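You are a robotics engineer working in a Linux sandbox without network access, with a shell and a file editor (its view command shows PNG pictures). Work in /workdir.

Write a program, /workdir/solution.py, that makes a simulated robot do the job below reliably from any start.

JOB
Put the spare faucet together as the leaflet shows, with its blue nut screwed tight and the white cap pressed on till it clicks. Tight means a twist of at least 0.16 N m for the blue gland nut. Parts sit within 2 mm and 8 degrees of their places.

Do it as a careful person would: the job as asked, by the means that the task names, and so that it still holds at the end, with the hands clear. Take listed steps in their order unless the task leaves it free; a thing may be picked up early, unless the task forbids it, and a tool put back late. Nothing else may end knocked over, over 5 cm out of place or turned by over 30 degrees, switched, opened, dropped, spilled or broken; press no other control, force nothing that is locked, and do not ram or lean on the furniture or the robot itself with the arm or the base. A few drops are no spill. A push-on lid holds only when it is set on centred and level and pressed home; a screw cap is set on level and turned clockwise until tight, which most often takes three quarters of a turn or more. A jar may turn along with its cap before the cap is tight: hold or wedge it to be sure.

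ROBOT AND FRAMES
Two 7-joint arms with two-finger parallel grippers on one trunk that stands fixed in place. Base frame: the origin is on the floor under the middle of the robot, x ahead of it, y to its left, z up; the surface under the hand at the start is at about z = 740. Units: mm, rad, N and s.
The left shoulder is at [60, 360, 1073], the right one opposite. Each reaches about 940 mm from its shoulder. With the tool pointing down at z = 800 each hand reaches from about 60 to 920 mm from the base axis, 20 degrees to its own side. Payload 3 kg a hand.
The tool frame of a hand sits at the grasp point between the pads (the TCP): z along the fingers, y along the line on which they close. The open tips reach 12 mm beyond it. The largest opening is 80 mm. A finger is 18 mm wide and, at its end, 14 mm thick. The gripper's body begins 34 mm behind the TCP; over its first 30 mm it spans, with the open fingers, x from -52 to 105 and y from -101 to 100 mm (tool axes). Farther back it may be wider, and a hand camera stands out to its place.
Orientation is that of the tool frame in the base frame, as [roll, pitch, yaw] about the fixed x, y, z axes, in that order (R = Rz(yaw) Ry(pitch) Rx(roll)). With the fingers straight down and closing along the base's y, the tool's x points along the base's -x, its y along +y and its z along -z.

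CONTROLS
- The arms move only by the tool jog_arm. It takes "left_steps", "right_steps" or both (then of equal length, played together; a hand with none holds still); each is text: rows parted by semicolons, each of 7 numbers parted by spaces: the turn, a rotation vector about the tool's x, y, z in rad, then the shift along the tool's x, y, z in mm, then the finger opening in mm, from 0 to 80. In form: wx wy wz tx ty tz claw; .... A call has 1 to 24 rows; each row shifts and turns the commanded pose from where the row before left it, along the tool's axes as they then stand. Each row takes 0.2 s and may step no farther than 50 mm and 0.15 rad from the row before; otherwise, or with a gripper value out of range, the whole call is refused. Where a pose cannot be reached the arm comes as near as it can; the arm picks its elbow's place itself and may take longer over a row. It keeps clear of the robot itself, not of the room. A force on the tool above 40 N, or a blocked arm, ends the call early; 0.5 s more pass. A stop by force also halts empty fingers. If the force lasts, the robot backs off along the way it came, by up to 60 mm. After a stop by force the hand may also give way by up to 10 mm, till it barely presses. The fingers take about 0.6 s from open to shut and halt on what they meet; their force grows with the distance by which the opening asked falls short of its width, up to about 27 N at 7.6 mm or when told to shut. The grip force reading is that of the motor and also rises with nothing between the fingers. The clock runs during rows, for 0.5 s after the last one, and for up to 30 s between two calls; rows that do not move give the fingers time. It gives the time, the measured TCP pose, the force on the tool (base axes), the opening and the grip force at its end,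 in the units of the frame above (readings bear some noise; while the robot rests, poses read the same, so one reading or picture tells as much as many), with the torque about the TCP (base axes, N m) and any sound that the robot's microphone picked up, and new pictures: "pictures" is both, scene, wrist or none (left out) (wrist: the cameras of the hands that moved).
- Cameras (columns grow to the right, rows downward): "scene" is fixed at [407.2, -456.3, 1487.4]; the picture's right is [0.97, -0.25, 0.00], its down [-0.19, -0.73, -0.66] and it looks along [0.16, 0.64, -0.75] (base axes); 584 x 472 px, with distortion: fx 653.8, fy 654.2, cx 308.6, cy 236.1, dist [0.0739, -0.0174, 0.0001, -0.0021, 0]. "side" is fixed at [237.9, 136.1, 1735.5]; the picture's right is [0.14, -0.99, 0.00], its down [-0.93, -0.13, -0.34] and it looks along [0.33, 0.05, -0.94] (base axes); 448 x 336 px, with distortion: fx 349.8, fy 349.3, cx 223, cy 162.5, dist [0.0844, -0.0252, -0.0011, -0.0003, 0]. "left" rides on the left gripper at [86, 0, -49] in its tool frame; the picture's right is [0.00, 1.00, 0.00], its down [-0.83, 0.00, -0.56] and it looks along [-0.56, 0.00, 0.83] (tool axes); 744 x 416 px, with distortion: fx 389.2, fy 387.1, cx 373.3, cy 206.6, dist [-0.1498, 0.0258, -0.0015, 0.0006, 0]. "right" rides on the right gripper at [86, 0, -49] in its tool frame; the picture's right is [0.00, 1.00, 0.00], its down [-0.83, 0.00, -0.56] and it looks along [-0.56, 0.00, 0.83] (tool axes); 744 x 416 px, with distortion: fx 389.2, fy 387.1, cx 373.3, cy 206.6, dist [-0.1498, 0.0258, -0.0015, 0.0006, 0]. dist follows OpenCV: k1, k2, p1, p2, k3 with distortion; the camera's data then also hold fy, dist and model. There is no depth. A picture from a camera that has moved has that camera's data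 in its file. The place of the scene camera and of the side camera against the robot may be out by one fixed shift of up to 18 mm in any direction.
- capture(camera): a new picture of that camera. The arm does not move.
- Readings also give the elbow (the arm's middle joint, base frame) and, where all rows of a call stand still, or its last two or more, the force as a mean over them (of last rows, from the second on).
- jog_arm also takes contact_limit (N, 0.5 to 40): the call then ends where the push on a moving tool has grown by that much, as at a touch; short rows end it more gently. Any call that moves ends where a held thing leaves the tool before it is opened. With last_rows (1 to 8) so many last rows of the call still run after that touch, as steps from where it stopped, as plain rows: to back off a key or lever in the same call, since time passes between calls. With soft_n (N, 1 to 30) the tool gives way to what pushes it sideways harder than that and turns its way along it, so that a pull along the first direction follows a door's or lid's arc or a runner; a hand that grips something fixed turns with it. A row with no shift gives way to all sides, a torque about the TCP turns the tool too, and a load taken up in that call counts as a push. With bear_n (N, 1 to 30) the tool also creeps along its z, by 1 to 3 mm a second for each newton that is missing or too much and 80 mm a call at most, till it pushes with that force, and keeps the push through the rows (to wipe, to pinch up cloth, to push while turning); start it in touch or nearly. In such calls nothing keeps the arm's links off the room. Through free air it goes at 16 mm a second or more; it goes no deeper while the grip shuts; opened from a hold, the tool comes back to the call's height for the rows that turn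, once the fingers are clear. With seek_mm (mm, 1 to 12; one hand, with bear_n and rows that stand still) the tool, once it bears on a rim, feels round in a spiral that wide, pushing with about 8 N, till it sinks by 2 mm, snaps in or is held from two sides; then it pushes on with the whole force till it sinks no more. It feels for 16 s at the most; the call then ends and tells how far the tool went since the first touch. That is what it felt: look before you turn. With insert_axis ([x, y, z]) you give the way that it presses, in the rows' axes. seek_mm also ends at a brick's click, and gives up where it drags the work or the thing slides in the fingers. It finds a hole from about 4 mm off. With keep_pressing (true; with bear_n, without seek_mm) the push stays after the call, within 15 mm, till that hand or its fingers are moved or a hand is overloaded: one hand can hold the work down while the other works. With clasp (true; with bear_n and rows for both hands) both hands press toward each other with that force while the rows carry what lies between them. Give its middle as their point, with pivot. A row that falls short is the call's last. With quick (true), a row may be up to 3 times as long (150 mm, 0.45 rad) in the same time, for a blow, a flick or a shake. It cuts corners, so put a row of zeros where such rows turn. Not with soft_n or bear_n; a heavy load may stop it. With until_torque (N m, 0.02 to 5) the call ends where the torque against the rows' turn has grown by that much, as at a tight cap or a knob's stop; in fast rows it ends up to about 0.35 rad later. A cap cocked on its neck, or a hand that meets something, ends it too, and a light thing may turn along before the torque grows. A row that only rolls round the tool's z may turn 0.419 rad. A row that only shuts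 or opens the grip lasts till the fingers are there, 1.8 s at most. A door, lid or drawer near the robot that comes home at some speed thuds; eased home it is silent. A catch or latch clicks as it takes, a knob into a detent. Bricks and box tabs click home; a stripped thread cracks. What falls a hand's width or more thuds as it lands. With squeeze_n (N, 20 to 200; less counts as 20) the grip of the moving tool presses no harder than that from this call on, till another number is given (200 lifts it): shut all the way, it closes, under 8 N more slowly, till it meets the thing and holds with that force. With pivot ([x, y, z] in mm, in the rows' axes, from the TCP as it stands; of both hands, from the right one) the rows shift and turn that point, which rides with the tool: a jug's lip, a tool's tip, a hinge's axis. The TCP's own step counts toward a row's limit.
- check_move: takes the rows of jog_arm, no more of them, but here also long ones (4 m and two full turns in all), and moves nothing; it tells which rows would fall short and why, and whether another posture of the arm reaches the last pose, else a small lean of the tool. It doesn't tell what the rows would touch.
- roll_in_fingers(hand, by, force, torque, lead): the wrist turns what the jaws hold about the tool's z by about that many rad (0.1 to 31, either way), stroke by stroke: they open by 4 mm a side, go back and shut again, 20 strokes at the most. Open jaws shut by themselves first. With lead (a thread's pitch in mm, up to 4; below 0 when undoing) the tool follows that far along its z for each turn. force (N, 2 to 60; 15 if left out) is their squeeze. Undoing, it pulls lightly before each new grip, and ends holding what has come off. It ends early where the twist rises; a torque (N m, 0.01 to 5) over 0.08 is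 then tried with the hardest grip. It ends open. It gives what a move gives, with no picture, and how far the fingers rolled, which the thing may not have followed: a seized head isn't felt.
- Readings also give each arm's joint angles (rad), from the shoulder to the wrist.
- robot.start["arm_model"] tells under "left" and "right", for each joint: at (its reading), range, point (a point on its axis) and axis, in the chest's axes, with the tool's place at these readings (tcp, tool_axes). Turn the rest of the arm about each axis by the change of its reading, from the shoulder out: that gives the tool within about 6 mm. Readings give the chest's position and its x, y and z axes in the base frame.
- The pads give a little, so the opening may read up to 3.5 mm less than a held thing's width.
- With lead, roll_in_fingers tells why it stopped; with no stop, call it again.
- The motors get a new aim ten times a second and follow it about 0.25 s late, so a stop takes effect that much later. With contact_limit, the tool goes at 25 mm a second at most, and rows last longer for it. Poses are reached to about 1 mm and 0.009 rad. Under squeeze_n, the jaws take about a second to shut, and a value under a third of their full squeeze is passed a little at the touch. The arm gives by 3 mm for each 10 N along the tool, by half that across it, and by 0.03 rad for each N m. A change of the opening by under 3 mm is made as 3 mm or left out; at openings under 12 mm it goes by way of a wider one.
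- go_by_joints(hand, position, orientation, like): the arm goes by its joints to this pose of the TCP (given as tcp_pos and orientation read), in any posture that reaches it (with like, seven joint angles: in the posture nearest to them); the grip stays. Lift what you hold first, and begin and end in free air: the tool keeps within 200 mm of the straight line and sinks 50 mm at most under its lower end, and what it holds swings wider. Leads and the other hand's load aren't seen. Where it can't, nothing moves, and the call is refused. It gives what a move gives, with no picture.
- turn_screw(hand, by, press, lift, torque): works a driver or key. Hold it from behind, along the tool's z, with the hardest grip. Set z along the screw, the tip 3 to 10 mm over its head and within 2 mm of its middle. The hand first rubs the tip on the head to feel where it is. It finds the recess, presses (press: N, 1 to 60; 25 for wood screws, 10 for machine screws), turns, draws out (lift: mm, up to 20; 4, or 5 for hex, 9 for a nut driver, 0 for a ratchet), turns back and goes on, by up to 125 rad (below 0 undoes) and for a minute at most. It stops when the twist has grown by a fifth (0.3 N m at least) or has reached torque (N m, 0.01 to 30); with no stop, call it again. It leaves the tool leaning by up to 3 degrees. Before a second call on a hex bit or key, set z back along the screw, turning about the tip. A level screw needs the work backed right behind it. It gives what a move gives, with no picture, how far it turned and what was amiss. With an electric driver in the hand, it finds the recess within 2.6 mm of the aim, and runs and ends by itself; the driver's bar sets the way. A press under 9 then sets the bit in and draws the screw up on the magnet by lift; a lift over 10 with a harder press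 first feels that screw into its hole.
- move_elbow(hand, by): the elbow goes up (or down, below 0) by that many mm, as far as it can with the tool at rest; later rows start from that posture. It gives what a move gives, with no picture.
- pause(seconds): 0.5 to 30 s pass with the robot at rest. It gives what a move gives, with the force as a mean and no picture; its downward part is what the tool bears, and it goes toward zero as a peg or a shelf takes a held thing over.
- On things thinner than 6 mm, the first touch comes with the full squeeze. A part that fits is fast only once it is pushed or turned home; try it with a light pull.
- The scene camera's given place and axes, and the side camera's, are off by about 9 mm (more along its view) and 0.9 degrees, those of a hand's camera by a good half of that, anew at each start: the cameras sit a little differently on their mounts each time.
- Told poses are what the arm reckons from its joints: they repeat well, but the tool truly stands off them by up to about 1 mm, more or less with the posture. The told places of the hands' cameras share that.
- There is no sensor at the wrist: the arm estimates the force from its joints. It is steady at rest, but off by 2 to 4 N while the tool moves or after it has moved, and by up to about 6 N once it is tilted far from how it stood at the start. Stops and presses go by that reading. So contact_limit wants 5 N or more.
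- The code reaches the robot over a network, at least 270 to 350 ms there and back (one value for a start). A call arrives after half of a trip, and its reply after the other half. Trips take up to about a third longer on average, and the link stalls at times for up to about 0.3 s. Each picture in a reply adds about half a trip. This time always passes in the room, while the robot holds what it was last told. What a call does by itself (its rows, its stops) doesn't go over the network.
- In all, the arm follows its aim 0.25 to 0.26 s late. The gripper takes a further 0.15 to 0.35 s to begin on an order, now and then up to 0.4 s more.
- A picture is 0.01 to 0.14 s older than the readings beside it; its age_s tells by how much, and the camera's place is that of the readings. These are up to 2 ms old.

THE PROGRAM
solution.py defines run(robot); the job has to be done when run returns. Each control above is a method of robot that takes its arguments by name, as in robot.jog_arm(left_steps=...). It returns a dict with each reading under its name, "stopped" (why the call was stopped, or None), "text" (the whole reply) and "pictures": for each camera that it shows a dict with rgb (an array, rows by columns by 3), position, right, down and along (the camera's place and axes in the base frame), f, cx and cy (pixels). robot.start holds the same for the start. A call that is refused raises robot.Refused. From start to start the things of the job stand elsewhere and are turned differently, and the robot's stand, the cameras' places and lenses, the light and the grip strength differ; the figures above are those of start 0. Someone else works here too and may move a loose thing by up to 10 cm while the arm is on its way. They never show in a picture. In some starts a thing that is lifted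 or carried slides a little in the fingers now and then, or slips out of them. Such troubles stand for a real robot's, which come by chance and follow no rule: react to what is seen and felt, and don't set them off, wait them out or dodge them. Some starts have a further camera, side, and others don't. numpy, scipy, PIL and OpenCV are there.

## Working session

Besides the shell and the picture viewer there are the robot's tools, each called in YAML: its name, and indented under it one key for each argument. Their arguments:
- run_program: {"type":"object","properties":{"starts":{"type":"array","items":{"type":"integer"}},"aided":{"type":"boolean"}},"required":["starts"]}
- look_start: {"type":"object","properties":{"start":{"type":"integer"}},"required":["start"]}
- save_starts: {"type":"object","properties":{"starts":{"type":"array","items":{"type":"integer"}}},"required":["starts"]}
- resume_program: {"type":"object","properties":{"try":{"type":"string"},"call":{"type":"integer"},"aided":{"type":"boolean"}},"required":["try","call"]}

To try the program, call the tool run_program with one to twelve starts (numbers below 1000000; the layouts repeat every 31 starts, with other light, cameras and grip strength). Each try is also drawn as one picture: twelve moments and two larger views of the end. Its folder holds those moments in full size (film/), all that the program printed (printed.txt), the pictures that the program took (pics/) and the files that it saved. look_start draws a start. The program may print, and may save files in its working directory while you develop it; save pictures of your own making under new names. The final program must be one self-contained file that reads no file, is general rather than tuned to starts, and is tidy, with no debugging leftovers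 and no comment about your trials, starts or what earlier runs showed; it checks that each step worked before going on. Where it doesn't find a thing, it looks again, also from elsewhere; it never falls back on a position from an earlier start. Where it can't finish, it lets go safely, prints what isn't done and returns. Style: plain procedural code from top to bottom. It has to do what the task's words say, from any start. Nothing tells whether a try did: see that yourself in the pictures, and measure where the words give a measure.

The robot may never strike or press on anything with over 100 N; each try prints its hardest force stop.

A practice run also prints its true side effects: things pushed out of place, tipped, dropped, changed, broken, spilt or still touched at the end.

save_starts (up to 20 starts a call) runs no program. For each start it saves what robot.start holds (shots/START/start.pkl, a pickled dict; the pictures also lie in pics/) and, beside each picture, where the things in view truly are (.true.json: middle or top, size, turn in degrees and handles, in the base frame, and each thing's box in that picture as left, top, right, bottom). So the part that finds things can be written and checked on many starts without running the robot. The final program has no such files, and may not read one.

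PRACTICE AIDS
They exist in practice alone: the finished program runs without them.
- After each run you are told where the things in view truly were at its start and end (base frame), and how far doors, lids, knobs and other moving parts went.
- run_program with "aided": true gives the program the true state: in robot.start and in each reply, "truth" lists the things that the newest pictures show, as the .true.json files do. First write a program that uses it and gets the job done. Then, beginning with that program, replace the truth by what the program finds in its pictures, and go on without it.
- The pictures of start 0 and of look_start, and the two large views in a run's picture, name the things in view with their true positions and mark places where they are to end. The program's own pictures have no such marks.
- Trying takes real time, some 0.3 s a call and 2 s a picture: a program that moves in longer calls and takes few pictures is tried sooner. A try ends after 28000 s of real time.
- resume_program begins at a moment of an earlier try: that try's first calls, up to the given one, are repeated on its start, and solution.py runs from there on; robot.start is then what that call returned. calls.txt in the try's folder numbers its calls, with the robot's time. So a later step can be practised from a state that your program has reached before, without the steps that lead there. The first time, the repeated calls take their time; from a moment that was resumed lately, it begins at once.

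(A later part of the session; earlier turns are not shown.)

```bash
cd /workdir && cat dev/src/c_see.py
```

```text
# ---------------------------------------------------------------- pictures

def tones_of(soft, hand):
    """Log brightness, red and blue of each pixel against the wood, made good where the picture is overexposed."""
    red, green, blue = np.moveaxis(np.log(soft + 6), -1, 0)
    tones = np.dstack([green, red - green, blue - green])
    clipped = np.moveaxis(soft > 248, -1, 0)
    if 'wood' not in world[hand]:
        warm = (red - blue > 0.3) & (red - blue < 1.0)
        world[hand]['wood'] = np.r_[np.median(green[warm]), np.median(tones[warm & ~clipped[0], 1:], axis=0)]
    tones -= world[hand]['wood'].astype(np.float32)
    glare = clipped[1] & (tones[..., 0] + tones[..., 2] < 0.42)
    tones[glare, 2] = np.minimum(tones[glare, 2], 0)
    tones[clipped[0], 1] = np.maximum(tones[clipped[0], 1], -0.5 * tones[clipped[0], 2])
    tones[..., 0] += np.clip((soft[..., 2] - 235) / 20, 0, 1) * np.maximum(0, 0.5 - tones[..., 0])
    return tones


def shoot(hand):
    shot = world['robot'].capture(camera=hand)['pictures'][hand]
    u, _, vt = np.linalg.svd(np.column_stack([shot['right'], shot['down'], shot['along']]))
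    soft = cv2.GaussianBlur(shot['rgb'].astype(np.float32), (0, 0), 0.7)
    cam = dict(told=(np.array(shot['position'], float), u @ vt), soft=soft, tones=tones_of(soft, hand),
               matrix=np.array([[shot['f'], 0, shot['cx']], [0, shot['fy'], shot['cy']], [0, 0, 1]]),
               dist=np.array(shot['dist'], float))
    return mounted(cam, world[hand]['mount'])


def mounted(cam, mount):
    """The camera with its told place corrected by a shift and a turn on its mount."""
    position, axes = cam['told']
    return dict(cam, position=position + axes @ mount[:3], axes=axes @ Rotation.from_rotvec(mount[3:6]).as_matrix())


def project(cam, points):
    q = (np.asarray(points, float) - cam['position']) @ cam['axes']
    x, y = np.moveaxis(q[..., :2] / np.maximum(q[..., 2:], 1e-3), -1, 0)
    k1, k2, p1, p2, k3 = cam['dist']
    r2 = np.minimum(x * x + y * y, 4.0)
    k = 1 + r2 * (k1 + r2 * (k2 + r2 * k3))
    bent = np.stack([x * k + 2 * p1 * x * y + p2 * (r2 + 2 * x * x), y * k + p1 * (r2 + 2 * y * y) + 2 * p2 * x * y], -1)
    return bent * cam['matrix'].diagonal()[:2] + cam['matrix'][:2, 2]


def on_level(cam, pixels, z):
    """Where the rays of these pixels meet the height z."""
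    flat = cv2.undistortPointsIter(np.asarray(pixels, float).reshape(-1, 1, 2), cam['matrix'], cam['dist'],
                                   None, None, (3, 30, 1e-8)).reshape(-1, 2)
    rays = np.c_[flat, np.ones(len(flat))] @ cam['axes'].T
    return cam['position'] + rays * ((z - cam['position'][2]) / rays[:, 2:])


def sample(image, pixels):
    where = np.clip(pixels, -1e4, 1e4).astype(np.float32).reshape(len(pixels), -1, 2)
    values = cv2.remap(image.astype(np.float32, copy=False), where, None, cv2.INTER_LINEAR)
    return values.reshape(pixels.shape[:-1] + image.shape[2:])


def level_grid(corner, size, cell, z):
    x, y = np.meshgrid(*(corner[k] + cell * np.arange(size[k]) for k in (0, 1)), indexing='ij')
    return np.stack([x, y, np.full(x.shape, float(z))], -1)


def colour_masks(tones):
    red, blue = tones[..., 1], tones[..., 2]
    return {'grey': (blue - red > 0.25) & (blue - red <= 1.0), 'blue': blue - red > 1.0,
            'red': (red > 0.35) & (blue > -0.3), 'brass': (blue < -0.33) & (red > 0.03)}


def not_wood(tones):
    return np.any(list(colour_masks(tones).values()), axis=0)


def view_pose(target, distance, yaw, lean):
    """The pose from which the hand's camera has the target in the middle of its picture."""
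    return np.asarray(target, float) - frame(yaw, lean) @ (CAMERA + distance * SIGHT), yaw, lean


def arc(radius, z, middle, half, count=40):
    """Points of a level circle about the origin, and their outward directions."""
    angles = np.radians(middle + np.linspace(-half, half, count))
    out = np.c_[np.cos(angles), np.sin(angles), np.zeros(count)]
    return radius * out + (0, 0, z), out


def heading(cam, p):
    x, y = (p - cam['position'])[:2]
    return np.degrees(np.arctan2(y, x))


def find_edges(cam, points, out, image, mix, span):
    """Search across a model's edge for the steepest rise of the mixed channels.

    Returns the pixels found, the directions of the search and a weight for each.
    """
    pixels = project(cam, points)
    along = project(cam, points + 0.1 * np.cross((0, 0, 1), out)) - pixels
    along /= np.linalg.norm(along, axis=1, keepdims=True)
    across = along[:, ::-1] * (1, -1)
    across *= np.sign(np.sum(across * (project(cam, points + 0.1 * out) - pixels), axis=1, keepdims=True))
    steps = np.arange(-span - 2, span + 2.01, 0.5)
    line = pixels[:, None] + across[:, None] * steps[:, None]
    profile = sum(sample(image, line + k * along[:, None]) for k in (-1, 0, 1)) / 3
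    profile = np.sum(profile * np.reshape(mix, (-1, 1, 3)), axis=2)
    slope = (profile[:, 3:] - profile[:, :-3]) / 1.5
    best, row = 1 + np.argmax(slope[:, 1:-1], axis=1), np.arange(len(points))
    before, peak, after = (slope[row, best + k] for k in (-1, 0, 1))
    offset = steps[best] + 0.75 + np.clip(0.25 * (before - after) / np.minimum(before - 2 * peak + after, -1e-6), -0.5, 0.5)
    inside = np.all((pixels > span + 3) & (pixels < np.array(image.shape[1::-1]) - span - 4), axis=1)
    good = inside & (peak >= np.maximum(before, after)) & (peak > 0.025)
    return pixels + across * offset[:, None], across, np.where(good, np.minimum(peak / 0.1, 1), 0)


def misfit(cam, points, edges):
    pixels, across, weight = edges
    return weight * np.sum((project(cam, points) - pixels) * across, axis=1)


def fit_edges(cam, pose, outline, spans):
    """Fit a pose (x, y, z, yaw) at its height to a picture. outline(cam, pose) gives the edges to go by."""
    pose = np.array(pose, float)
    for span in spans:
        points, out, image, mix = outline(cam, pose)
        edges = find_edges(cam, placed(points, pose), out @ spin(pose[3]).T, image, mix, span)
        free = [0, 1, 3] if np.abs(points[:, :2]).max() > 30 else [0, 1]
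        change = np.eye(4)[free]
        fit = least_squares(lambda d: np.r_[misfit(cam, placed(points, pose + d @ change), edges), 0.05 * d],
                            np.zeros(len(free)), loss='cauchy', f_scale=0.5)
        pose += fit.x @ change
    close = np.abs(misfit(cam, placed(points, pose), edges)) < edges[2]
    return dict(pose=pose, cam=cam, points=points @ spin(pose[3]).T, edges=edges, quality=np.mean(close * edges[2]))


def placed(points, pose):
    return points @ spin(pose[3]).T + pose[:3]


def solve_mount(sights):
    """The camera's mount, and the place of the one thing that all these fits show."""
    last = sights[-1]['pose']

    def errors(x):
        seen = [misfit(mounted(s['cam'], x), s['points'] + (*x[6:], last[2]), s['edges']) for s in sights]
        return np.concatenate(seen + [x[:3] / (2.7, 2.7, 4.5), x[3:6] / 0.0053])

    x = least_squares(errors, np.r_[np.zeros(6), last[:2]], loss='soft_l1', f_scale=0.5,
                      x_scale=[1, 1, 1, 0.01, 0.01, 0.01, 1, 1]).x
    return x[:6], np.r_[x[6:], last[2:]], np.mean(np.abs(errors(x)))


def calibrate(hand, pose, find):
    """Look at one thing from several sides, which gives both its pose and the camera's mount.

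    find(cam, pose) fits the thing to a picture. Returns its pose and the pictures.
    """
    ahead, sights = bearing(hand, pose) / 2, []
    for offset, turn in [((0, 0, 170), 0), ((0, 0, 110), 0), ((-20, -50, 80), 0), ((0, 0, 70), -75), ((0, 0, 70), 75),
                         ((0, 50, 60), 0), ((0, 0, 45), 0)]:
        travel(hand, drawn_in(hand, pose[:3] + offset, ahead + turn, 0), ahead + turn, 0)
        sight = find(shoot(hand), pose)
        if sight['quality'] > 0.35:
            sights.append(sight)
            mount, pose, error = solve_mount(sights)
            world[hand]['mount'] = mount
    print('  calibrated', hand, len(sights), sights and (round(error, 2), np.round(mount[:3], 1), np.round(pose, 1)))
    if len(sights) < 5 or error > 1.0:
        world[hand]['mount'] = np.zeros(6)
        raise Trouble(f'the looks of the {hand} camera do not agree')
    world[hand]['calibrated'] = True
    return pose, [mounted(sight['cam'], mount) for sight in sights]


# ---------------------------------------------------------------- the faucet

def on_axis(height):
    """The point on the bore's axis that high over the rim."""
    return world['bore'] + (0, 0, height)


def ring_kernel(inner, outer):
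    radius = np.hypot(*np.mgrid[-22:23, -22:23])
    ring = np.clip(radius - inner + 0.5, 0, 1) * np.clip(outer - radius + 0.5, 0, 1)
    return (ring / ring.sum()).astype(np.float32)


def spot_bore(cam):
    """The likeliest place of an orange ring with a dark inside at the rim's height, and its score."""
    grid = level_grid((520, -120), (400, 480), 1.0, RIM)
    tones = sample(cam['tones'], project(cam, grid))
    orange = colour_masks(tones)['brass'].astype(np.float32)
    slope = np.array(np.gradient(cv2.GaussianBlur(tones[..., 0], (0, 0), 0.7)))
    slope /= np.hypot(*slope) + 0.04
    out = np.mgrid[-22:23, -22:23] / (np.hypot(*np.mgrid[-22:23, -22:23]) + 1e-6)
    edge = sum(cv2.filter2D(slope[k], -1, (ring_kernel(14.8, 16.6) * out[k]).astype(np.float32)) for k in (0, 1))
    score = edge * cv2.filter2D(orange, -1, ring_kernel(13, 17.5)) ** 2
    best = np.unravel_index(score.argmax(), score.shape)
    return score[best], grid[best]


def rim_outline(cam, pose):
    """The rim's far outer edge, by its colour, and its near inner edge, by its brightness."""
    away = heading(cam, pose[:3])
    (far, far_out), (near, near_out) = arc(17.05, 0, away, 75), arc(15.5, 0, away + 180, 75)
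    mix = np.repeat([[-0.01, 0, 0.01], [0.01, 0.007, 0]], 40, axis=0)
    return np.vstack([far, near]), np.vstack([far_out, near_out]), cam['soft'], mix


def slide_outline(cam, pose, outline, span):
    """The pose within span of this one at which the outline lies on the most edges."""
    points, out, image, mix = outline(cam, pose)
    points, out = placed(points, pose), out @ spin(pose[3]).T
    count = int(4 * span) + 1
    shifts = level_grid((-span, -span), (count, count), 0.5, 0).reshape(-1, 1, 3)
    outer, inner = (sample(image, project(cam, points + shifts + side * out)) for side in (0.6, -0.6))
    score = np.tanh(np.sum((outer - inner) * mix, axis=2) / 0.1).mean(axis=1)
    return pose + np.r_[shifts[score.argmax(), 0], 0]


def measure_bore(cam, pose):
    return fit_edges(cam, slide_outline(cam, pose, rim_outline, 14), rim_outline, (4, 2.5, 2))


def direction_of(cams, colour, radius, height):
    """The direction and the width of what sticks out from the bore's axis in this colour."""
    points, out = arc(radius, height, 0, 179.5, 360)
    seen = [colour_masks(sample(cam['tones'], project(cam, points + world['bore'])))[colour] for cam in cams]
    there = np.mean(seen, axis=0) > 0.8
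    x, y, _ = there @ out
    return np.degrees(np.arctan2(y, x)), np.radians(there.sum()) * radius


def on_faucet(points):
    return placed(np.asarray(points), (*world['bore'][:2], TABLE, world['spout'] + 180))


def faucet_pieces(margin=0.0):
    ball = np.vstack([arc(np.cos(up), np.sin(up), 0, 171, 20)[0] for up in np.radians([-65, -30, 0, 30, 65])])
    return [on_faucet(ball * (radius + margin) + (x, 0, z)) for x, z, radius in FAUCET]


def faucet_points():
    """Points on the faucet, on its plate and round the space under it."""
    under = [arc(radius, z, 0, 171, 20)[0] + (x, 0, 0) for x, top, radius in FAUCET for z in np.arange(5, top, 9)]
    return np.vstack(faucet_pieces() + [on_faucet(points) for points in under]
                     + [on_faucet(level_grid(PLATE[0], (27, 25), 5.0, PLATE[1, 2]).reshape(-1, 3))])


def map_obstacles(cams):
    """Points on all that stands on the table besides the loose parts.

    What hides the wood is taken to rise away from the robot as steeply as the leaflet's stand.
    """
    grid = level_grid(MAP_CORNER, MAP_SIZE, CELL, TABLE)
    bare, hidden = np.zeros((2, *MAP_SIZE), bool)
    for cam in cams:
        pixels = project(cam, grid)
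        seen = sample(~fingers_in(cam), pixels) > 0.9
        covered = sample(not_wood(cam['tones']), pixels) > 0.5
        bare |= seen & ~covered
        hidden |= seen & covered
    x, y, _ = np.moveaxis((grid - world['bore']) @ spin(world['spout'] + 180), -1, 0)
    hidden &= ~bare & ~((x > -110) & (x < 120) & (np.abs(y) < 62))
    for name, part in world['parts'].items():
        for point in part_points(name, part)[::7]:
            hidden &= np.hypot(*np.moveaxis(grid[..., :2] - point[:2], -1, 0)) > 15
    hidden = ndimage.binary_opening(ndimage.binary_closing(hidden, iterations=2), iterations=2)
    depth = np.zeros(MAP_SIZE)
    for row in range(1, MAP_SIZE[0]):
        depth[row] = (depth[row - 1] + CELL) * hidden[row]
    height = np.where(hidden, np.clip(1.75 * depth, 25, 330), 0)
    height[:, np.sum(hidden, axis=0) * CELL > 400] = 330
    lowest = ndimage.minimum_filter(height, 3)
    points = [grid[(height >= z) & (lowest < z)] + (0, 0, z) for z in np.arange(5, 331, 10)]
    world['fixed'] = np.vstack(points + [faucet_points()])
    world['bare'] = bare


def fingers_in(cam):
    """Where the picture shows the hand's own open fingers."""
    rows, columns = np.mgrid[:cam['tones'].shape[0], :cam['tones'].shape[1]]
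    side = np.abs(columns - cam['matrix'][0, 2])
    return (rows > 0.72 * len(rows) + np.maximum(0, side - 250) * 0.5) & (side > 105)


# ---------------------------------------------------------------- the loose parts

def handle_edge(side, z, first, last):
    x = np.linspace(first, last, 20)
    return np.c_[x, side * np.interp(x, *HANDLE[:2]), np.full(20, z)]


def part_pieces(name, tipped):
    """The part as convex pieces, each given by points on its edges. Tipped by 90, its top points along x."""
    pieces = [np.vstack([arc(radius, z, 0, 180, 37)[0] for z in ends]) for radius, *ends in PARTS[name]['drums']]
    if name == 'lever':
        pieces.append(np.vstack([handle_edge(side, z, 0, HANDLE[0][-1]) for side in (-1, 1) for z in (0, HANDLE[2])]))
    if tipped == 90:
        middle, angle = (26, 103.5) if name == 'spindle' else (pieces[0][:, 2].mean(), 90)
        pieces = [Rotation.from_euler('y', angle, degrees=True).apply(piece - (0, 0, middle)) for piece in pieces]
        lowest = np.vstack(pieces)[:, 2].min()
        pieces = [piece - (0, 0, lowest) for piece in pieces]
    return pieces


def part_points(name, part):
    return placed(np.vstack(part_pieces(name, part['tipped'])), part['pose'])


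def silhouette(cam, pieces, corner, shape):
    mask = np.zeros(shape, np.uint8)
    for piece in pieces:
        piece = piece[(piece - cam['position']) @ cam['axes'][:, 2] > 5]
        if not len(piece):
            continue
        hull = cv2.convexHull((project(cam, piece) - corner).astype(np.float32))
        cv2.fillConvexPoly(mask, np.round(hull * 16).astype(np.int32), 1, shift=4)
    return mask > 0


def match_blob(cam, name, blob, corner, hidden):
    """Stand the part where what would be seen of it covers the blob best; returns their overlap and the pose."""
    pixels = np.argwhere(blob)[:, ::-1] + corner
    middle = pixels.mean(axis=0)
    pieces, yaws = part_pieces(name, 0), [0.0]
    if name == 'strainer':                # its polished side mirrors the wood
        pieces = [pieces[0] * (1, 1, 0.3) + (0, 0, 8.4)]
    if name == 'lever':
        spread = on_level(cam, pixels[::3], TABLE + 6)[:, :2]
        x, y = np.linalg.eigh(np.cov(spread.T))[1][:, 1]
        yaws = np.degrees(np.arctan2(y, x)) + np.array([0, 180])
    results = []
    for yaw in yaws:
        pose = np.r_[on_level(cam, middle, TABLE + 8)[0, :2], TABLE, yaw]
        for _ in range(4):
            whole = silhouette(cam, [placed(piece, pose) for piece in pieces], corner, blob.shape)
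            mask = whole & ~hidden
            if not mask.any():
                break
            ends = on_level(cam, [middle, np.argwhere(mask)[:, ::-1].mean(axis=0) + corner], TABLE + 8)
            pose[:2] += (ends[0] - ends[1])[:2]
        results.append((np.sum(mask & blob) / (np.sum(mask | blob) + 0.3 * np.sum(whole & hidden)), pose))
    return max(results, key=lambda result: result[0])


def spot_parts(cam):
    """The best match for each part among the blobs that have wood around them."""
    found, other = {}, not_wood(cam['tones'])
    faucet, plate = (silhouette(cam, pieces, (0, 0), other.shape) for pieces in
                     (faucet_pieces(4), [on_faucet(list(itertools.product(*(PLATE + [[-3], [3]]).T)))]))
    for colour, mask in colour_masks(cam['tones']).items():
        hidden = faucet | plate if colour == 'grey' else faucet
        mask = ndimage.binary_fill_holes(ndimage.binary_closing(mask & ~hidden, iterations=2))
        mask = ndimage.binary_opening(mask & ~hidden)
        labels, _ = ndimage.label(mask)
        for label, box in enumerate(ndimage.find_objects(labels), 1):
            if any(s.start < 4 or s.stop > size - 4 for s, size in zip(box, mask.shape)):
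                continue
            box = tuple(slice(max(0, s.start - 40), s.stop + 40) for s in box)
            blob, corner = labels[box] == label, np.array([box[1].start, box[0].start])
            middle = np.argwhere(blob)[:, ::-1].mean(axis=0) + corner
            place = on_level(cam, middle, TABLE + 8)[0]
            scale = ((place - cam['position']) @ cam['axes'][:, 2]) / cam['matrix'][0, 0]
            area = blob.sum() * scale ** 2
            around = ndimage.binary_dilation(blob, iterations=7) & ~ndimage.binary_dilation(blob, iterations=3)
            wood = around & ~other[box]
            if (not 150 < area < 3500 or wood.sum() <= 0.6 * np.sum(around & ~faucet[box] & ~plate[box])
                    or np.linalg.norm(place - world['bore']) > 480):
                continue
            light = cam['tones'][box][..., 0]
            light = np.percentile(light[blob], 75) - np.percentile(light[wood], 75)
            matches = []
            for name, part in PARTS.items():
                if part['colour'] == colour:
                    score, pose = match_blob(cam, name, blob, corner, hidden[box])
                    matches.append((score - (colour == 'grey') * 2 * max(0, abs(light - part['tone'][0]) - 0.25), name, pose))
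            score, name, pose = max(matches, key=lambda match: match[0])
            if score > found.get(name, {'score': 0.5})['score']:
                found[name] = dict(score=score, pose=pose, tipped=0)
    return found


def top_outline(name):
    """The edges of the part that stand out against the table: the far side of its top, and the handle."""
    def outline(cam, pose):
        radius, _, top = PARTS[name]['drums'][0]
        away = heading(cam, pose[:3]) - pose[3]
        points, out = arc(radius, top, away, 75)
        if name == 'spindle':
            keep = np.abs(np.linspace(-75, 75, len(points))) > 32
            points, out = points[keep], out[keep]
        if name == 'lever':
            near, near_out = arc(radius, 0.5, away + 180, 70)
            points, out = np.vstack([points, near]), np.vstack([out, near_out])
            points, out = points[out[:, 0] < 0.3], out[out[:, 0] < 0.3]
            eye = (cam['position'] - pose[:3]) @ spin(pose[3])
            for side in (-1, 1):
                points = np.vstack([points, handle_edge(side, 0.5 if side * eye[1] > 7 else HANDLE[2], 22, 56)])
                out = np.vstack([out, [(0, side, 0)] * 20])
        tone = np.array(PARTS[name]['tone'])
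        mix = tone * (0.15, 1, 1)
        return points, out, cam['tones'], -mix / (mix @ tone)
    return outline


def disc_windows(cam, foot):
    """The direction in which the two dark windows lie, of a disc whose foot is about there."""
    points, out = zip(*(arc(radius, 11, 0, 178, 90) for radius in (6, 7, 8)))
    away, pulls = spin(heading(cam, foot))[:, 0], []
    for shift in np.arange(-9, 3.1, 0.75):
        light = sample(cam['tones'], project(cam, np.array(points) + foot + shift * away))[..., 0]
        dark = np.clip(np.percentile(light, 75) - light - 0.12, 0, 0.2).sum(axis=0)
        pulls.append(np.sum(dark * (out[0][:, 0] + 1j * out[0][:, 1]) ** 2))
    return np.degrees(np.angle(max(pulls, key=abs))) / 2


def measure_part(cam, name, guesses):
    """The exact pose of a part that stands close to the camera, near one of these poses."""
    outline = top_outline(name)
    sights = [fit_edges(cam, slide_outline(cam, pose, outline, 5), outline, (4, 2.5, 2)) for pose in guesses]
    sight = max(sights, key=lambda sight: sight['quality'])
    if name == 'disc':
        sight['pose'][3] = disc_windows(cam, sight['pose'][:3])
    return sight


def note_parts(cams):
    """Keep the best sighting of each loose part, unless it is too far from where the part was to be the same."""
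    best = {}
    for cam in cams:
        for name, part in spot_parts(cam).items():
            moved = np.linalg.norm((part['pose'] - world['parts'].get(name, part)['pose'])[:2])
            if name in world['todo'] and moved < 130 and part['score'] > best.get(name, {'score': 0.6})['score']:
                best[name] = part
    world['parts'].update(best)
    return best


def survey(shift, turn):
    """Pictures of the whole work area from the left hand."""
    cams = []
    for x, y, lean in [(520, 330, -18), (760, 330, -10), (740, 20, -4), (520, -60, -16)]:
        target = (x + shift[0], y + shift[1], TABLE)
        p, yaw, lean = view_pose(target, 400, 0.7 * bearing('left', target) + turn, lean)
        travel('left', drawn_in('left', p, yaw, lean), yaw, lean)
        cams.append(shoot('left'))
    return cams
```

```bash
cd /workdir && cat dev/src/d_plan.py dev/wrap.py
```

```text
# ---------------------------------------------------------------- choosing a grip

def clearance(points, p, yaw, lean, opening):
    """How near the hand in this pose comes to any of the points."""
    half = opening / 2
    finger = [[(-9, half, -8), (9, half + 15, TIP)], [(-11, half, -34), (11, half + 28, -8)]]
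    q = (points - p) @ frame(yaw, lean)
    q[:, 1] = np.abs(q[:, 1])
    room = 60.0
    for low, high in finger + HAND:
        near = q[np.all((q > np.subtract(low, room)) & (q < np.add(high, room)), axis=1)]
        room = np.linalg.norm(near - np.clip(near, low, high), axis=1).min(initial=room)
    return room


def obstacles(but=None, near=None):
    others = [part_points(name, part)[::3] for name, part in world['parts'].items() if name != but]
    points = np.vstack([world['fixed']] + others)
    return points if near is None else points[np.linalg.norm(points[:, :2] - near[:2], axis=1) < 300]


def hidden_share(name, p, yaw, lean):
    """How much of the part's rim the faucet hides from the camera of a hand in this pose."""
    radius, _, top = PARTS[name]['drums'][0]
    eye = p + frame(yaw, lean) @ CAMERA
    rim = arc(radius, top, 0, 165, 12)[0] + world['parts'][name]['pose'][:3] - eye
    others = world['faucet'] - eye
    along = others @ rim.T / np.sum(rim ** 2, axis=1)
    aside = np.sum(others ** 2, axis=1)[:, None] - along ** 2 * np.sum(rim ** 2, axis=1)
    return np.mean(np.any((aside < 4 ** 2) & (along < 1), axis=0))


def over_tips(lean):
    """The height of the TCP over the lowest corner of the fingertips."""
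    return TIP * np.cos(np.radians(lean)) + 8.5 * np.sin(np.radians(abs(lean)))


def fitting_yaw(name, turned):
    """The hand's yaw over the faucet when it holds the part turned by so much against itself."""
    middle = bearing('left', world['bore']) if world['lean'] else 0
    if name == 'disc':                    # its windows lie across the spout
        return middle + wrap(world['spout'] + 90 - turned - middle, 180)
    if name == 'lever':
        return wrap(world['spout'] - turned)
    return 0.0


def possible_grips(name):
    """Ways to hold the part, whatever the room: the place of the fingertips against it, the hand's
    yaw and lean, the lean to set it down with, the width held and a price for being awkward."""
    yaw, tipped = world['parts'][name]['pose'][3], world['parts'][name]['tipped']
    width, tips, radius = PARTS[name]['width'], PARTS[name]['tips'], PARTS[name]['drums'][0][0]
    leans = {world['lean'], 0, 9, 16, 24, 31, -12, -24, -34, -42, -49}
    if tipped:                            # the hand rocks from one lean to the other, which rights the part
        tips = 2.5 if tipped == 180 or name == 'spindle' else radius - 5.5
        for turn in range(0, 360, 20 if tipped == 180 else 180):
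            for lean, release in [(-48, 32)] * (turn == 0 or tipped == 180) + [(32, -48)] * (turn == 180 or tipped == 180):
                yield (0, 0, tips), yaw + turn, lean, release, width, 0
            for lean in leans:
                yield (0, 0, tips), yaw + turn, lean, lean, width, 80 + abs(lean)
    elif name == 'lever':                 # by its hub, by its handle, or from any side by the hub's top
        for lean, end in itertools.product(leans, (0, 180)):
            for turn in (0, 8, -8, 18, -18):
                yield (0, 0, tips), yaw + end + turn, lean, lean, width, abs(lean) + 0.3 * abs(turn)
            yield 40 * spin(yaw)[:, 0] + (0, 0, 1.5), yaw + end, lean, lean, 14, 20 + abs(lean)
        for turn in range(0, 360, 10):
            yield (0, 0, HANDLE[2] + 0.6), turn, 0, 0, width, 30
    else:
        for lean, turn in itertools.product(leans, range(0, 360, 10)):
            steep = abs(lean) > 20
            low = np.array([0, 0, 2 if steep and name != 'spindle' else tips])
            for back in (0, 8 if name == 'spindle' else 5)[:1 + steep]:
                yield low - back * np.sign(lean) * spin(turn)[:, 0], turn, lean, lean, width, abs(lean) + 2 * back


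def reachable_grips(name):
    """The grips that a hand can reach, with their prices. A direct one takes the part straight on to the faucet."""
    part = world['parts'][name]
    for (tips, yaw, lean, release, width, price), hand in itertools.product(possible_grips(name), SHOULDER):
        p = part['pose'][:3] + tips + (0, 0, over_tips(lean))
        middle = bearing(hand, p) - 40 * SIDE[hand]
        yaw = middle + wrap(yaw - middle)
        if not in_reach(hand, p, yaw, lean):
            continue
        final = fitting_yaw(name, wrap(part['pose'][3] - yaw))
        usual = np.allclose(tips, (0, 0, PARTS[name]['tips']))
        direct = (hand == 'left' and lean == world['lean'] and usual and not part['tipped']
                  and abs(final) <= 70 and in_reach(hand, on_axis(40), final, lean))
        grip = dict(hand=hand, p=p, yaw=yaw, lean=lean, release=release, width=width, direct=direct)
        price += (0.15 * abs(final) if direct else 100 + 15 * (hand == 'right')) + 0.1 * abs(yaw - bearing(hand, p))
        price += 60 * sum(same_grip(grip, failed, 25) for failed in world['failed'])
        price -= 20 * same_grip(grip, dict(world[hand], hand=hand), 3)
        for gap, dearer in [(17, 0), (10, 25)]:
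            yield price + dearer, dict(grip, opening=width + gap)


def choose_grip(name):
    """The cheapest grip, with a price also on being short of room or of sight."""
    points, best, lowest = obstacles(name, world['parts'][name]['pose']), None, np.inf
    for price, grip in sorted(reachable_grips(name), key=lambda choice: choice[0]):
        if price >= lowest:
            break
        room = clearance(points, grip['p'], grip['yaw'], grip['lean'], grip['opening'])
        if room > 2.5:
            price += 3 * max(0, 20 - room) + 20 * max(0, 8 - room)
            price += 250 * hidden_share(name, grip['p'] + (0, 0, 40), grip['yaw'], grip['lean'])
            grip['room'] = room; grip['hid'] = hidden_share(name, grip['p'] + (0, 0, 40), grip['yaw'], grip['lean'])
            if price < lowest:
                best, lowest = grip, price
    if not best:
        raise Trouble('no hand can get at it')
    return best


def same_grip(one, other, angle):
    return (one['hand'] == other['hand'] and np.linalg.norm(one['p'][:2] - other['p'][:2]) < 8
            and abs(one['yaw'] - other['yaw']) < angle and abs(one['lean'] - other['lean']) < angle / 2)


def way_out(name, grip):
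    """The shortest level shift of the gripped part that leaves nothing over it."""
    points, own = obstacles(name, grip['p']), part_points(name, world['parts'][name])[::3]
    tall = points[points[:, 2] > TABLE + 25]
    for far, direction in itertools.product(range(0, 100, 6), range(0, 360, 30)):
        shift = far * spin(direction)[:, 0]
        if (cdist(tall[:, :2], (own + shift)[:, :2]).min(initial=99) > 5
                and clearance(points, grip['p'] + shift, grip['yaw'], grip['lean'], grip['width']) > 2.5):
            return shift
    raise Trouble('it is hemmed in')


# ---------------------------------------------------------------- taking and setting down

def search(name):
    """Look for the part all over the table, from other places each time."""
    for shift, turn in SURVEYS:
        if name in note_parts(survey(shift, turn)):
            return
    raise Lost(f'the {name} is nowhere to be seen')


def look_closely(cam, name):
    """Spot and measure the part in a picture. A fit counts for less where the part was not also spotted."""
    before = world['parts'][name]['pose']
    seen = name in note_parts([cam])
    sight = measure_part(cam, name, [world['parts'][name]['pose'], before][:1 + seen])
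    print('   look', seen, round(sight['quality'], 2), np.round(sight['pose'], 1)) if sight['quality'] < 0.75 else None
    sight['quality'] -= 0.15 * (not seen)
    if sight['quality'] > 0.35:
        world['parts'][name]['pose'] = sight['pose']
    return sight


def approach(name):
    """Bring a hand over the part, until two looks agree on how to grip it."""
    grip, looks = None, 0
    for _ in range(12):
        if name not in world['parts']:
            search(name)
        last, grip = grip, choose_grip(name)
        hand = grip['hand']
        looks = looks + 1 if last and same_grip(grip, last, 5) else 0
        if looks == 2 and np.linalg.norm(grip['p'] - last['p']) < 3:
            return grip
        if looks:
            looks = 1
            move_exactly(hand, grip['p'] + (0, 0, 22), grip['yaw'])
        else:
            world['failed'].append(grip)
            if not world[hand].get('calibrated'):
                calibrate(hand, world['parts'][name]['pose'], lambda cam, _: look_closely(cam, name))
            world[hand]['opening'] = grip['opening']
            travel(hand, grip['p'] + (0, 0, 55), grip['yaw'], grip['lean'])
            world['failed'].pop()
        if look_closely(shoot(hand), name)['quality'] <= 0.35:
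            del world['parts'][name]
            grip = None
    raise Trouble('it was not seen clearly')


def take(name):
    """Grip the part and lift it. Returns whether it can go straight on to the faucet."""
    grip = approach(name)
    hand, p, part = grip['hand'], grip['p'], world['parts'][name]
    out = way_out(name, grip)
    world['failed'].append(grip)
    move(hand, p + (0, 0, 22), grip['yaw'])
    lower(hand, p)
    if abs(set_fingers(hand, 0) - grip['width']) > 2.5:
        set_fingers(hand, grip['opening'])
        raise Trouble('the fingers did not shut on it')
    world['failed'].clear()
    del world['parts'][name]
    here, axes = measured(hand)
    world['held'] = dict(grip, name=name, tipped=part['tipped'], turned=part['pose'][3] - grip['yaw'],
                         offset=(part['pose'][:3] - here) @ axes * (1, 0, 1), points=(part_points(name, part) - here) @ axes)
    debug_shot(hand)
    if out.any():
        print('  out', np.round(out))
        move(hand, p + (0, 0, 3))
        move(hand, p + out + (0, 0, 3))
    rise(hand)
    return grip['direct']


def let_go():
    held = world.pop('held')
    set_fingers(held['hand'], held['width'] + 17)
    rise(held['hand'])


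def free_spots():
    """Bare places on the table within the left hand's easy reach, the roomiest first."""
    grid = level_grid(MAP_CORNER, MAP_SIZE, CELL, TABLE)[::4, ::4]
    bare = ndimage.distance_transform_edt(np.pad(world['bare'], 1))[1:-1:4, 1:-1:4] * CELL
    spots = grid[(bare > 45) & (np.abs(np.linalg.norm(grid[..., :2] - SHOULDER['left'], axis=2) - 590) < 130)]
    points = obstacles()
    gaps = cdist(spots[:, :2], points[:, :2]) - 60 * (points[:, 2] > TABLE + 30)
    far = np.linalg.norm(spots - on_axis(-105) + (170, 0, 0), axis=1)
    return spots[np.argsort(0.05 * far - np.minimum(gaps.min(axis=1), 100))]


def set_down():
    """Put the held part on a free spot, turned so that the left hand can take it well."""
    held = world['held']
    hand, name, lean = held['hand'], held['name'], held['release']
    rocked = lean != held['lean']
    tipped = max(0, held['tipped'] - 90 * rocked)
    turned = 180 * (lean > 0) if rocked and tipped else held['turned']
    for spot, turn in itertools.product(free_spots(), (0, 40, -40, 80, -80)):
        yaw = az = bearing(hand, spot)
        if name == 'lever' or tipped:
            wanted = world['spout'] if name == 'lever' else bearing('left', spot)
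            yaw += SIDE[hand] * np.clip(wrap(SIDE[hand] * (wanted - turned - az) + 40) - 40, -170, 100)
        yaw += turn
        axes = frame(yaw, lean)
        p = spot - np.r_[(axes @ held['offset'])[:2], min((held['points'] @ axes[2]).min(), -over_tips(lean))]
        if in_reach(hand, p, yaw, lean) and clearance(obstacles(near=p), p, yaw, lean, held['width'] + 17) > 15:
            travel(hand, p + (0, 0, 15), yaw, lean)
            move(hand, p - (0, 0, 1), step=2, contact_limit=6)
            let_go()
            world['parts'][name] = dict(pose=np.r_[spot, yaw + turned], tipped=tipped)
            return
    raise Trouble('there is no free spot on the table')




# ======== development logging (not part of the program)
import pickle as _pickle, sys as _sys, time as _time
_KEY={'strainer':'strainer','seat ring':'seat ring','disc':'valve disc','spindle':'spindle','packing ring':'packing','nut':'gland','lever':'faucet lever','cap':'lever cap'}
_log={'n':0,'truth':{}}
class _Spy:
    def __init__(s,r): s.r=r; s.start=r.start; s.Refused=r.Refused
    def __getattr__(s,k):
        f=getattr(s.r,k)
        def g(**kw):
            r=f(**kw); _log['call']=_log.get('call',0)+1
            if isinstance(r,dict) and 'left_tcp_pos' in r and k!='capture':
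                h='right' if 'right_steps' in kw or kw.get('hand')=='right' else 'left'; fr=_sys._getframe(1); st=[]
                while fr and fr.f_code.co_name!='run': st.append(fr.f_code.co_name); fr=fr.f_back
                A=Rotation.from_euler('xyz',r[h+'_orientation']).as_matrix()
                open('log.txt','a').write(f"{_log['call']} {r['clock']} {'<'.join(st[1:5])} {h[0]} {r[h+'_tcp_pos']} y{np.degrees(np.arctan2(-A[0,1],A[1,1])):.1f} l{np.degrees(np.arcsin(-A[2,0])):.1f} F{r[h+'_contact_force']} Tz{r[h+'_wrist_torque'][2]} o{r[h+'_opening']} e{np.round(r[h+'_elbow']).astype(int)} { {a:b for a,b in kw.items() if 'steps' not in a} or ''} {r.get('heard') or ''} {(r.get('stopped') or '')[:110]}\n")
            if k=='capture':
                fr=_sys._getframe(2); fr=fr.f_back if fr.f_code.co_name=='debug_shot' else fr; h=kw['camera']; tag=fr.f_code.co_name; name=world['todo'][0].replace(' ','') if world.get('todo') else 'end'
                for t in r.get('truth',[]): _log['truth'][t['name']]=t
                p=dict(r['pictures'][h]); p['rgb']=cv2.imencode('.png',p['rgb'])[1]
                W={q:world[q] for q in ('held','bore','lean','spout','parts','todo') if q in world}
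                _log['n']+=1
                _pickle.dump(dict(pic=p,hand=h,arm=dict(world[h]),reply={a:b for a,b in world['reply'].items() if a not in('pictures','arm_model','truth')},truth=r.get('truth'),world=W),open(f"p{_log['n']:03d}_{name}_{tag}.pkl",'wb'))
                if 'held' in world and r.get('truth'):
                    H=world['held']; t=[t for t in r['truth'] if _KEY[H['name']] in t['name']]
                    if t:
                        t=t[0]; P,A=measured(h); c=np.array(t['centre'],float)
                        if H['name']=='lever': c-=28.5*spin(t['yaw'])[:,0]
                        c[2]-=t['size'][2]/2 if t['tilt']<1 else PARTS[H['name']]['drums'][-1][2]/2
                        e=(c-P)@A-H['offset']
                        if (np.abs(e).max()>1.9 or t['tilt']>2) and not H['tipped']: print('   ~slid',H['name'],tag,_log['n'],np.round(e,1),'tilt',t['tilt'],'yaw',round(wrap(t['yaw']-world[h]['yaw']-H['turned'])))
            elif isinstance(r,dict):
                if k=='move_elbow': _log['el']=_log.get('el',0)+1; False and print('   ~elbow',world['reply'][kw['hand']+'_elbow'],r[kw['hand']+'_elbow'],r['stopped'],round(r['clock']-world['reply']['clock'],1),np.round(np.array(r[kw['hand']+'_tcp_pos'])-world['reply'][kw['hand']+'_tcp_pos'],1))
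                if r.get('heard'): print('   ~heard',r['heard'],r['clock'])
                if r.get('stopped') and 'as much as was asked' not in r['stopped'] and 'torque grew' not in r['stopped'] and 'it sank' not in r['stopped'] and k=='jog_arm': print('   ~stop',r['clock'],r['stopped'][:150],r['left_tcp_pos'],r['left_opening'])
                _log['elbow']=max(_log.get('elbow',(0,0)),(round(r['left_elbow'][1]),r['clock'])); _log['q7']=max(_log.get('q7',0),abs(r['left_joint angles'][6]) if k=='jog_arm' else 0)
            return r
        return g
def debug_shot(hand): shoot(hand)
_run=run; _choose=choose_grip; _prepare=prepare
def choose_grip(name):
    c=_choose(name); k=(name,c['hand'],c['lean'],c['direct'],round(c['yaw']/8),round(c['p'][0]/20))
    if k!=_log.get('c'): print('  plan',name,c['hand'][0],round(c['yaw']),round(c['lean']),'' if c['direct'] else f"relay {c['release']} w{c['width']}",f"r{c['room']:.0f}"*bool(c['room']<15),*np.round(world['parts'][name]['pose'][[0,1,3]]).astype(int),world['parts'][name]['tipped'] or '')
    _log['c']=k; return c
def prepare(*a):
    _prepare(*a); print('prepared',np.round(world['bore'],2),np.round(world['left']['mount'][:3],1),'lean',world['lean'],'missing',[n for n in PARTS if n not in world['parts']])
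    _pickle.dump({k:v for k,v in world.items() if k not in('robot','reply')},open('world.pkl','wb'))
def run(robot):
    t=_time.process_time()
    try: _run(_Spy(robot))
    finally: print('END',_log.get('el'),'elbow',_log.get('elbow'),'q7',_log.get('q7'),'cpu',round(_time.process_time()-t),'pics',_log['n'],'todo',world.get('todo'))
```

```bash
cd /workdir && cat dev/src/e_steps.py
```

```text
# ---------------------------------------------------------------- fitting a part

def tcp_for(height, yaw):
    """The TCP that puts the held part's foot on the bore's axis, that high over the rim."""
    return on_axis(height) - frame(yaw, world['lean']) @ world['held']['offset']


def press(force, **options):
    """Push down with this force; returns how far the hand sank and what was heard."""
    before = measured('left')[0][2]
    jog('left', [[0] * 6] * 6, bear_n=force, **options)
    adopt_pose('left')
    return before - world['left']['p'][2], world['reply'].get('heard') or ''


def put_on(name):
    """Bring the held part down the bore's axis, as far as it goes or the fingers can follow it."""
    hand, part = 'left', PARTS[name]
    top = 0 if 'spindle' in world['todo'] else SPINDLE_TOP
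    goal = -4 if name == 'nut' else max(part['seat'], 0.8 - part['tips'])
    yaw = fitting_yaw(name, world['held']['turned'])
    travel(hand, tcp_for(top + 12, yaw), yaw, world['lean'])
    if name == 'disc':                    # it may have turned in the fingers
        yaw = fitting_yaw(name, disc_windows(shoot(hand), on_axis(top + 12)) - yaw)
    else:
        debug_shot(hand)
    move_exactly(hand, tcp_for(top + 2, yaw), yaw)
    aim = tcp_for(goal, yaw)
    move(hand, aim - (0, 0, 0 if goal > part['seat'] and name != 'nut' else 2), step=1.5, contact_limit=7)
    short = measured(hand)[0][2] - aim[2]
    print(name, 'short', round(short, 1))
    for _ in range(2):
        if short > 2.5:
            short -= press(8, seek_mm=3)[0]
            print('  after seek', round(short, 1), world['reply']['stopped'][28:80])
    if short > (2.5 if top == 0 and name != 'spindle' else 7):
        raise Trouble('it does not go in')
    if name == 'cap' and not any('snap' in press(force)[1] for force in (14, 20, 26)):
        raise Trouble('it did not click')
    let_go()


def look_at_faucet(back, height):
    """A picture from this far beside the bore's axis and this high over the rim, or the nearest in reach."""
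    hand = 'left'
    az = bearing(hand, world['bore'])
    for nearer in range(0, 200, 4):
        for yaw in (0, az + 45, az + 80):
            p = on_axis(height) - back * spin(yaw)[:, 0] - frame(yaw, 0) @ CAMERA - nearer * spin(az)[:, 0]
            if in_reach(hand, p, yaw, 0):
                travel(hand, p, yaw, 0)
                return shoot(hand)
    raise Trouble('the faucet is out of reach')


def lever_error():
    """How far the lever's handle points off the spout, or None if there is no handle."""
    direction, width = direction_of([look_at_faucet(90, 160)], 'blue', 52, PARTS['lever']['seat'] + 5)
    print('lever', round(direction, 1), round(width, 1))
    return wrap(direction - world['spout']) if 10 < width < 25 else None


def seen_in_place(name):
    """Whether a look from above shows the part's top where it belongs."""
    if name == 'lever':
        return lever_error() is not None
    part = PARTS[name]
    cam = look_at_faucet(30, 125) if part['seat'] < -15 else look_at_faucet(60, 140)
    radius, _, top = part['drums'][0]
    away = heading(cam, world['bore'])
    if name == 'strainer':
        points = np.vstack([arc(r, 1.5, away, 80)[0] for r in (3, 5, 7)])
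    else:
        points = arc(0.8 * radius, top, away + 180 * (part['seat'] > -20), 70)[0]
    tones = sample(cam['tones'], project(cam, points + on_axis(part['seat'])))
    rim = sample(cam['tones'], project(cam, arc(16.3, 0, 0, 180)[0] + world['bore']))
    light = tones[:, 0] - np.median(rim[:, 0])
    matches = {'strainer': light > -1.25, 'seat ring': light < -1.2, 'disc': light > -0.8}
    share = np.mean(matches.get(name, colour_masks(tones)[part['colour']]))
    print('  seen', name, round(share, 2), np.round(np.median(light), 2), np.round(np.median(tones, axis=0), 2),
          )
    return share > 0.6


def seat_spindle():
    """Press the parts home through the spindle, whose height tells if they all lie flat."""
    hand, top = 'left', on_axis(SPINDLE_TOP + TIP)
    world[hand]['opening'] = 0
    travel(hand, top + (0, 0, 14), 0, world['lean'])
    move(hand, top - (0, 0, 3), step=1.5, contact_limit=7)
    for force in (12, 25):
        press(force)
        high = world[hand]['p'][2] - top[2]
        print('  spindle high', round(high, 1))
        if high < 1.8:
            break
    move_exactly(hand, top + (0, 0, 14))
    if abs(high) > 2.5:
        raise Trouble('the parts in the bore do not lie flat')
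    square_spindle()


def square_spindle():
    """Shut the fingers on the spindle's square, which turns it, and set it in line with the spout."""
    hand, p, yaw = 'left', on_axis(PARTS['lever']['seat'] + 3 + TIP), wrap(world['spout'], 90)
    set_fingers(hand, 24)
    lower(hand, p)
    for turn in (0, 30, -30):
        move_exactly(hand, p, yaw + turn)
        width = set_fingers(hand, 0)
        print('  square', turn, width)
        if abs(width - SQUARE) < 1:
            move(hand, p, yaw)
        set_fingers(hand, 24)
        if abs(width - SQUARE) < 1:
            return
    raise Trouble('the spindle could not be turned')


def screw_nut():
    """Turn the nut down by quarter turns, until twice in a row it holds against more twist than is asked for."""
    hand, lean = 'left', world['lean']
    p, yaw = on_axis(over_tips(lean)), bearing(hand, world['bore']) + 45
    world[hand]['opening'] = 54
    travel(hand, p + (0, 0, 25), yaw, lean)
    lower(hand, p)
    held = 0
    for _ in range(20):
        move_exactly(hand, p, yaw, lean)
        set_fingers(hand, 0)
        stopped = move(hand, p - (0, 0, 1), yaw - 90, until_torque=0.3)
        turned = yaw - world[hand]['yaw']
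        world['screwed'] += turned
        held = held + 1 if stopped and turned < 20 else 0
        set_fingers(hand, 54)
        if held == 2:
            break
    print('  nut', round(world['screwed']), held)
    if held < 2 or world['screwed'] < 800:
        raise Trouble('the nut did not run down and tighten')


def straighten_lever():
    """Shut the fingers on the handle over the spout until it points along it."""
    hand = 'left'
    for _ in range(3):
        error = lever_error()
        if error is None:
            break
        if abs(error) < 3:
            return
        world[hand]['opening'] = 70
        p = on_axis(PARTS['lever']['seat'] - 2 + TIP) + 45 * spin(world['spout'])[:, 0]
        travel(hand, p + (0, 0, 25), wrap(world['spout'], 180), 0)
        lower(hand, p)
        set_fingers(hand, 14)
        set_fingers(hand, 40)
    raise Trouble('the lever does not point along the spout')


FINISH = {'spindle': seat_spindle, 'nut': screw_nut, 'lever': straighten_lever, 'cap': straighten_lever}


def recover():
    """Get the hands free and up after a step that failed. The part in question has to be found anew."""
    for name in world['todo'][:1]:
        world['parts'].pop(name, None)
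    if 'held' in world:
        hand = world['held']['hand']
        rise(hand)
        if world['reply'][hand + '_opening'] > world['held']['width'] - 5:
            set_down()
        else:
            let_go()
    for hand in SHOULDER:
        rise(hand)


def persist(step, tries):
    """Do the step with the first of these arguments, and with the next whenever it fails."""
    for arguments in tries:
        try:
            return step(*arguments)
        except Trouble as trouble:
            reason = trouble
            print(f'{world["todo"][0]}: {trouble}')
            recover()
    raise Lost(reason)


def fit(name):
    """Fetch the part and put it on, unless a try that was cut short has left it in its place."""
    if name not in world['parts'] and world['brought'] == name and seen_in_place(name):
        return
    while not take(name):
        set_down()
    world['brought'] = name
    put_on(name)
    if not seen_in_place(name):
        world['brought'] = None
        raise Trouble('it is not in its place')


def prepare(shift, turn):
    """Find the faucet, the parts and what is in the way."""
    cams = survey(shift, turn)
    rough = max((spot_bore(cam) for cam in cams), key=lambda spot: spot[0])[1]
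    p, yaw, lean = view_pose(rough, 260, bearing('left', rough), 0)
    travel('left', drawn_in('left', p, yaw, lean), yaw, lean)
    bore, close = calibrate('left', np.r_[spot_bore(shoot('left'))[1], 0], measure_bore)
    world['bore'] = bore[:3]
    world['spout'], width = direction_of(close, 'brass', 45, -30)
    print('spout', round(world['spout'], 1), round(width))
    if not 8 < width < 50:
        raise Trouble('the spout was not seen')
    world['faucet'] = np.vstack(faucet_pieces())
    cams = [mounted(cam, world['left']['mount']) for cam in cams]
    note_parts(cams)
    map_obstacles(cams)
    beyond = np.linalg.norm(world['bore'][:2] - SHOULDER['left']) - REACH
    world['lean'] = float(np.ceil(np.degrees(np.arcsin(max(0, beyond) / (0.68 * WRIST)))))


def run(robot):
    world.clear()
    world.update(robot=robot, reply=robot.start, parts={}, todo=list(PARTS), failed=[], fixed=np.zeros((0, 3)),
                 brought=None, screwed=0.0)
    for hand in SHOULDER:
        world[hand] = dict(opening=80.0, mount=np.zeros(6))
        adopt_pose(hand)
    try:
        persist(prepare, SURVEYS)
        for name in PARTS:
            persist(fit, [[name]] * 8)
            if name in FINISH:
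                persist(FINISH[name], [[]] * 3)
            world['todo'].remove(name)
            fitted = dict(pose=np.r_[on_axis(PARTS[name]['seat']), world['spout']], tipped=0)
            world['fixed'] = np.vstack([world['fixed'], part_points(name, fitted)[::2]])
    except (Trouble, Lost, robot.Refused) as trouble:
        print(f'Not done: {", ".join(world["todo"])} ({trouble})')
    try:
        recover()
        for hand in ('right', 'left'):
            park(hand)
    except (Trouble, robot.Refused) as trouble:
        print(f'The hands could not be moved clear ({trouble})')
```

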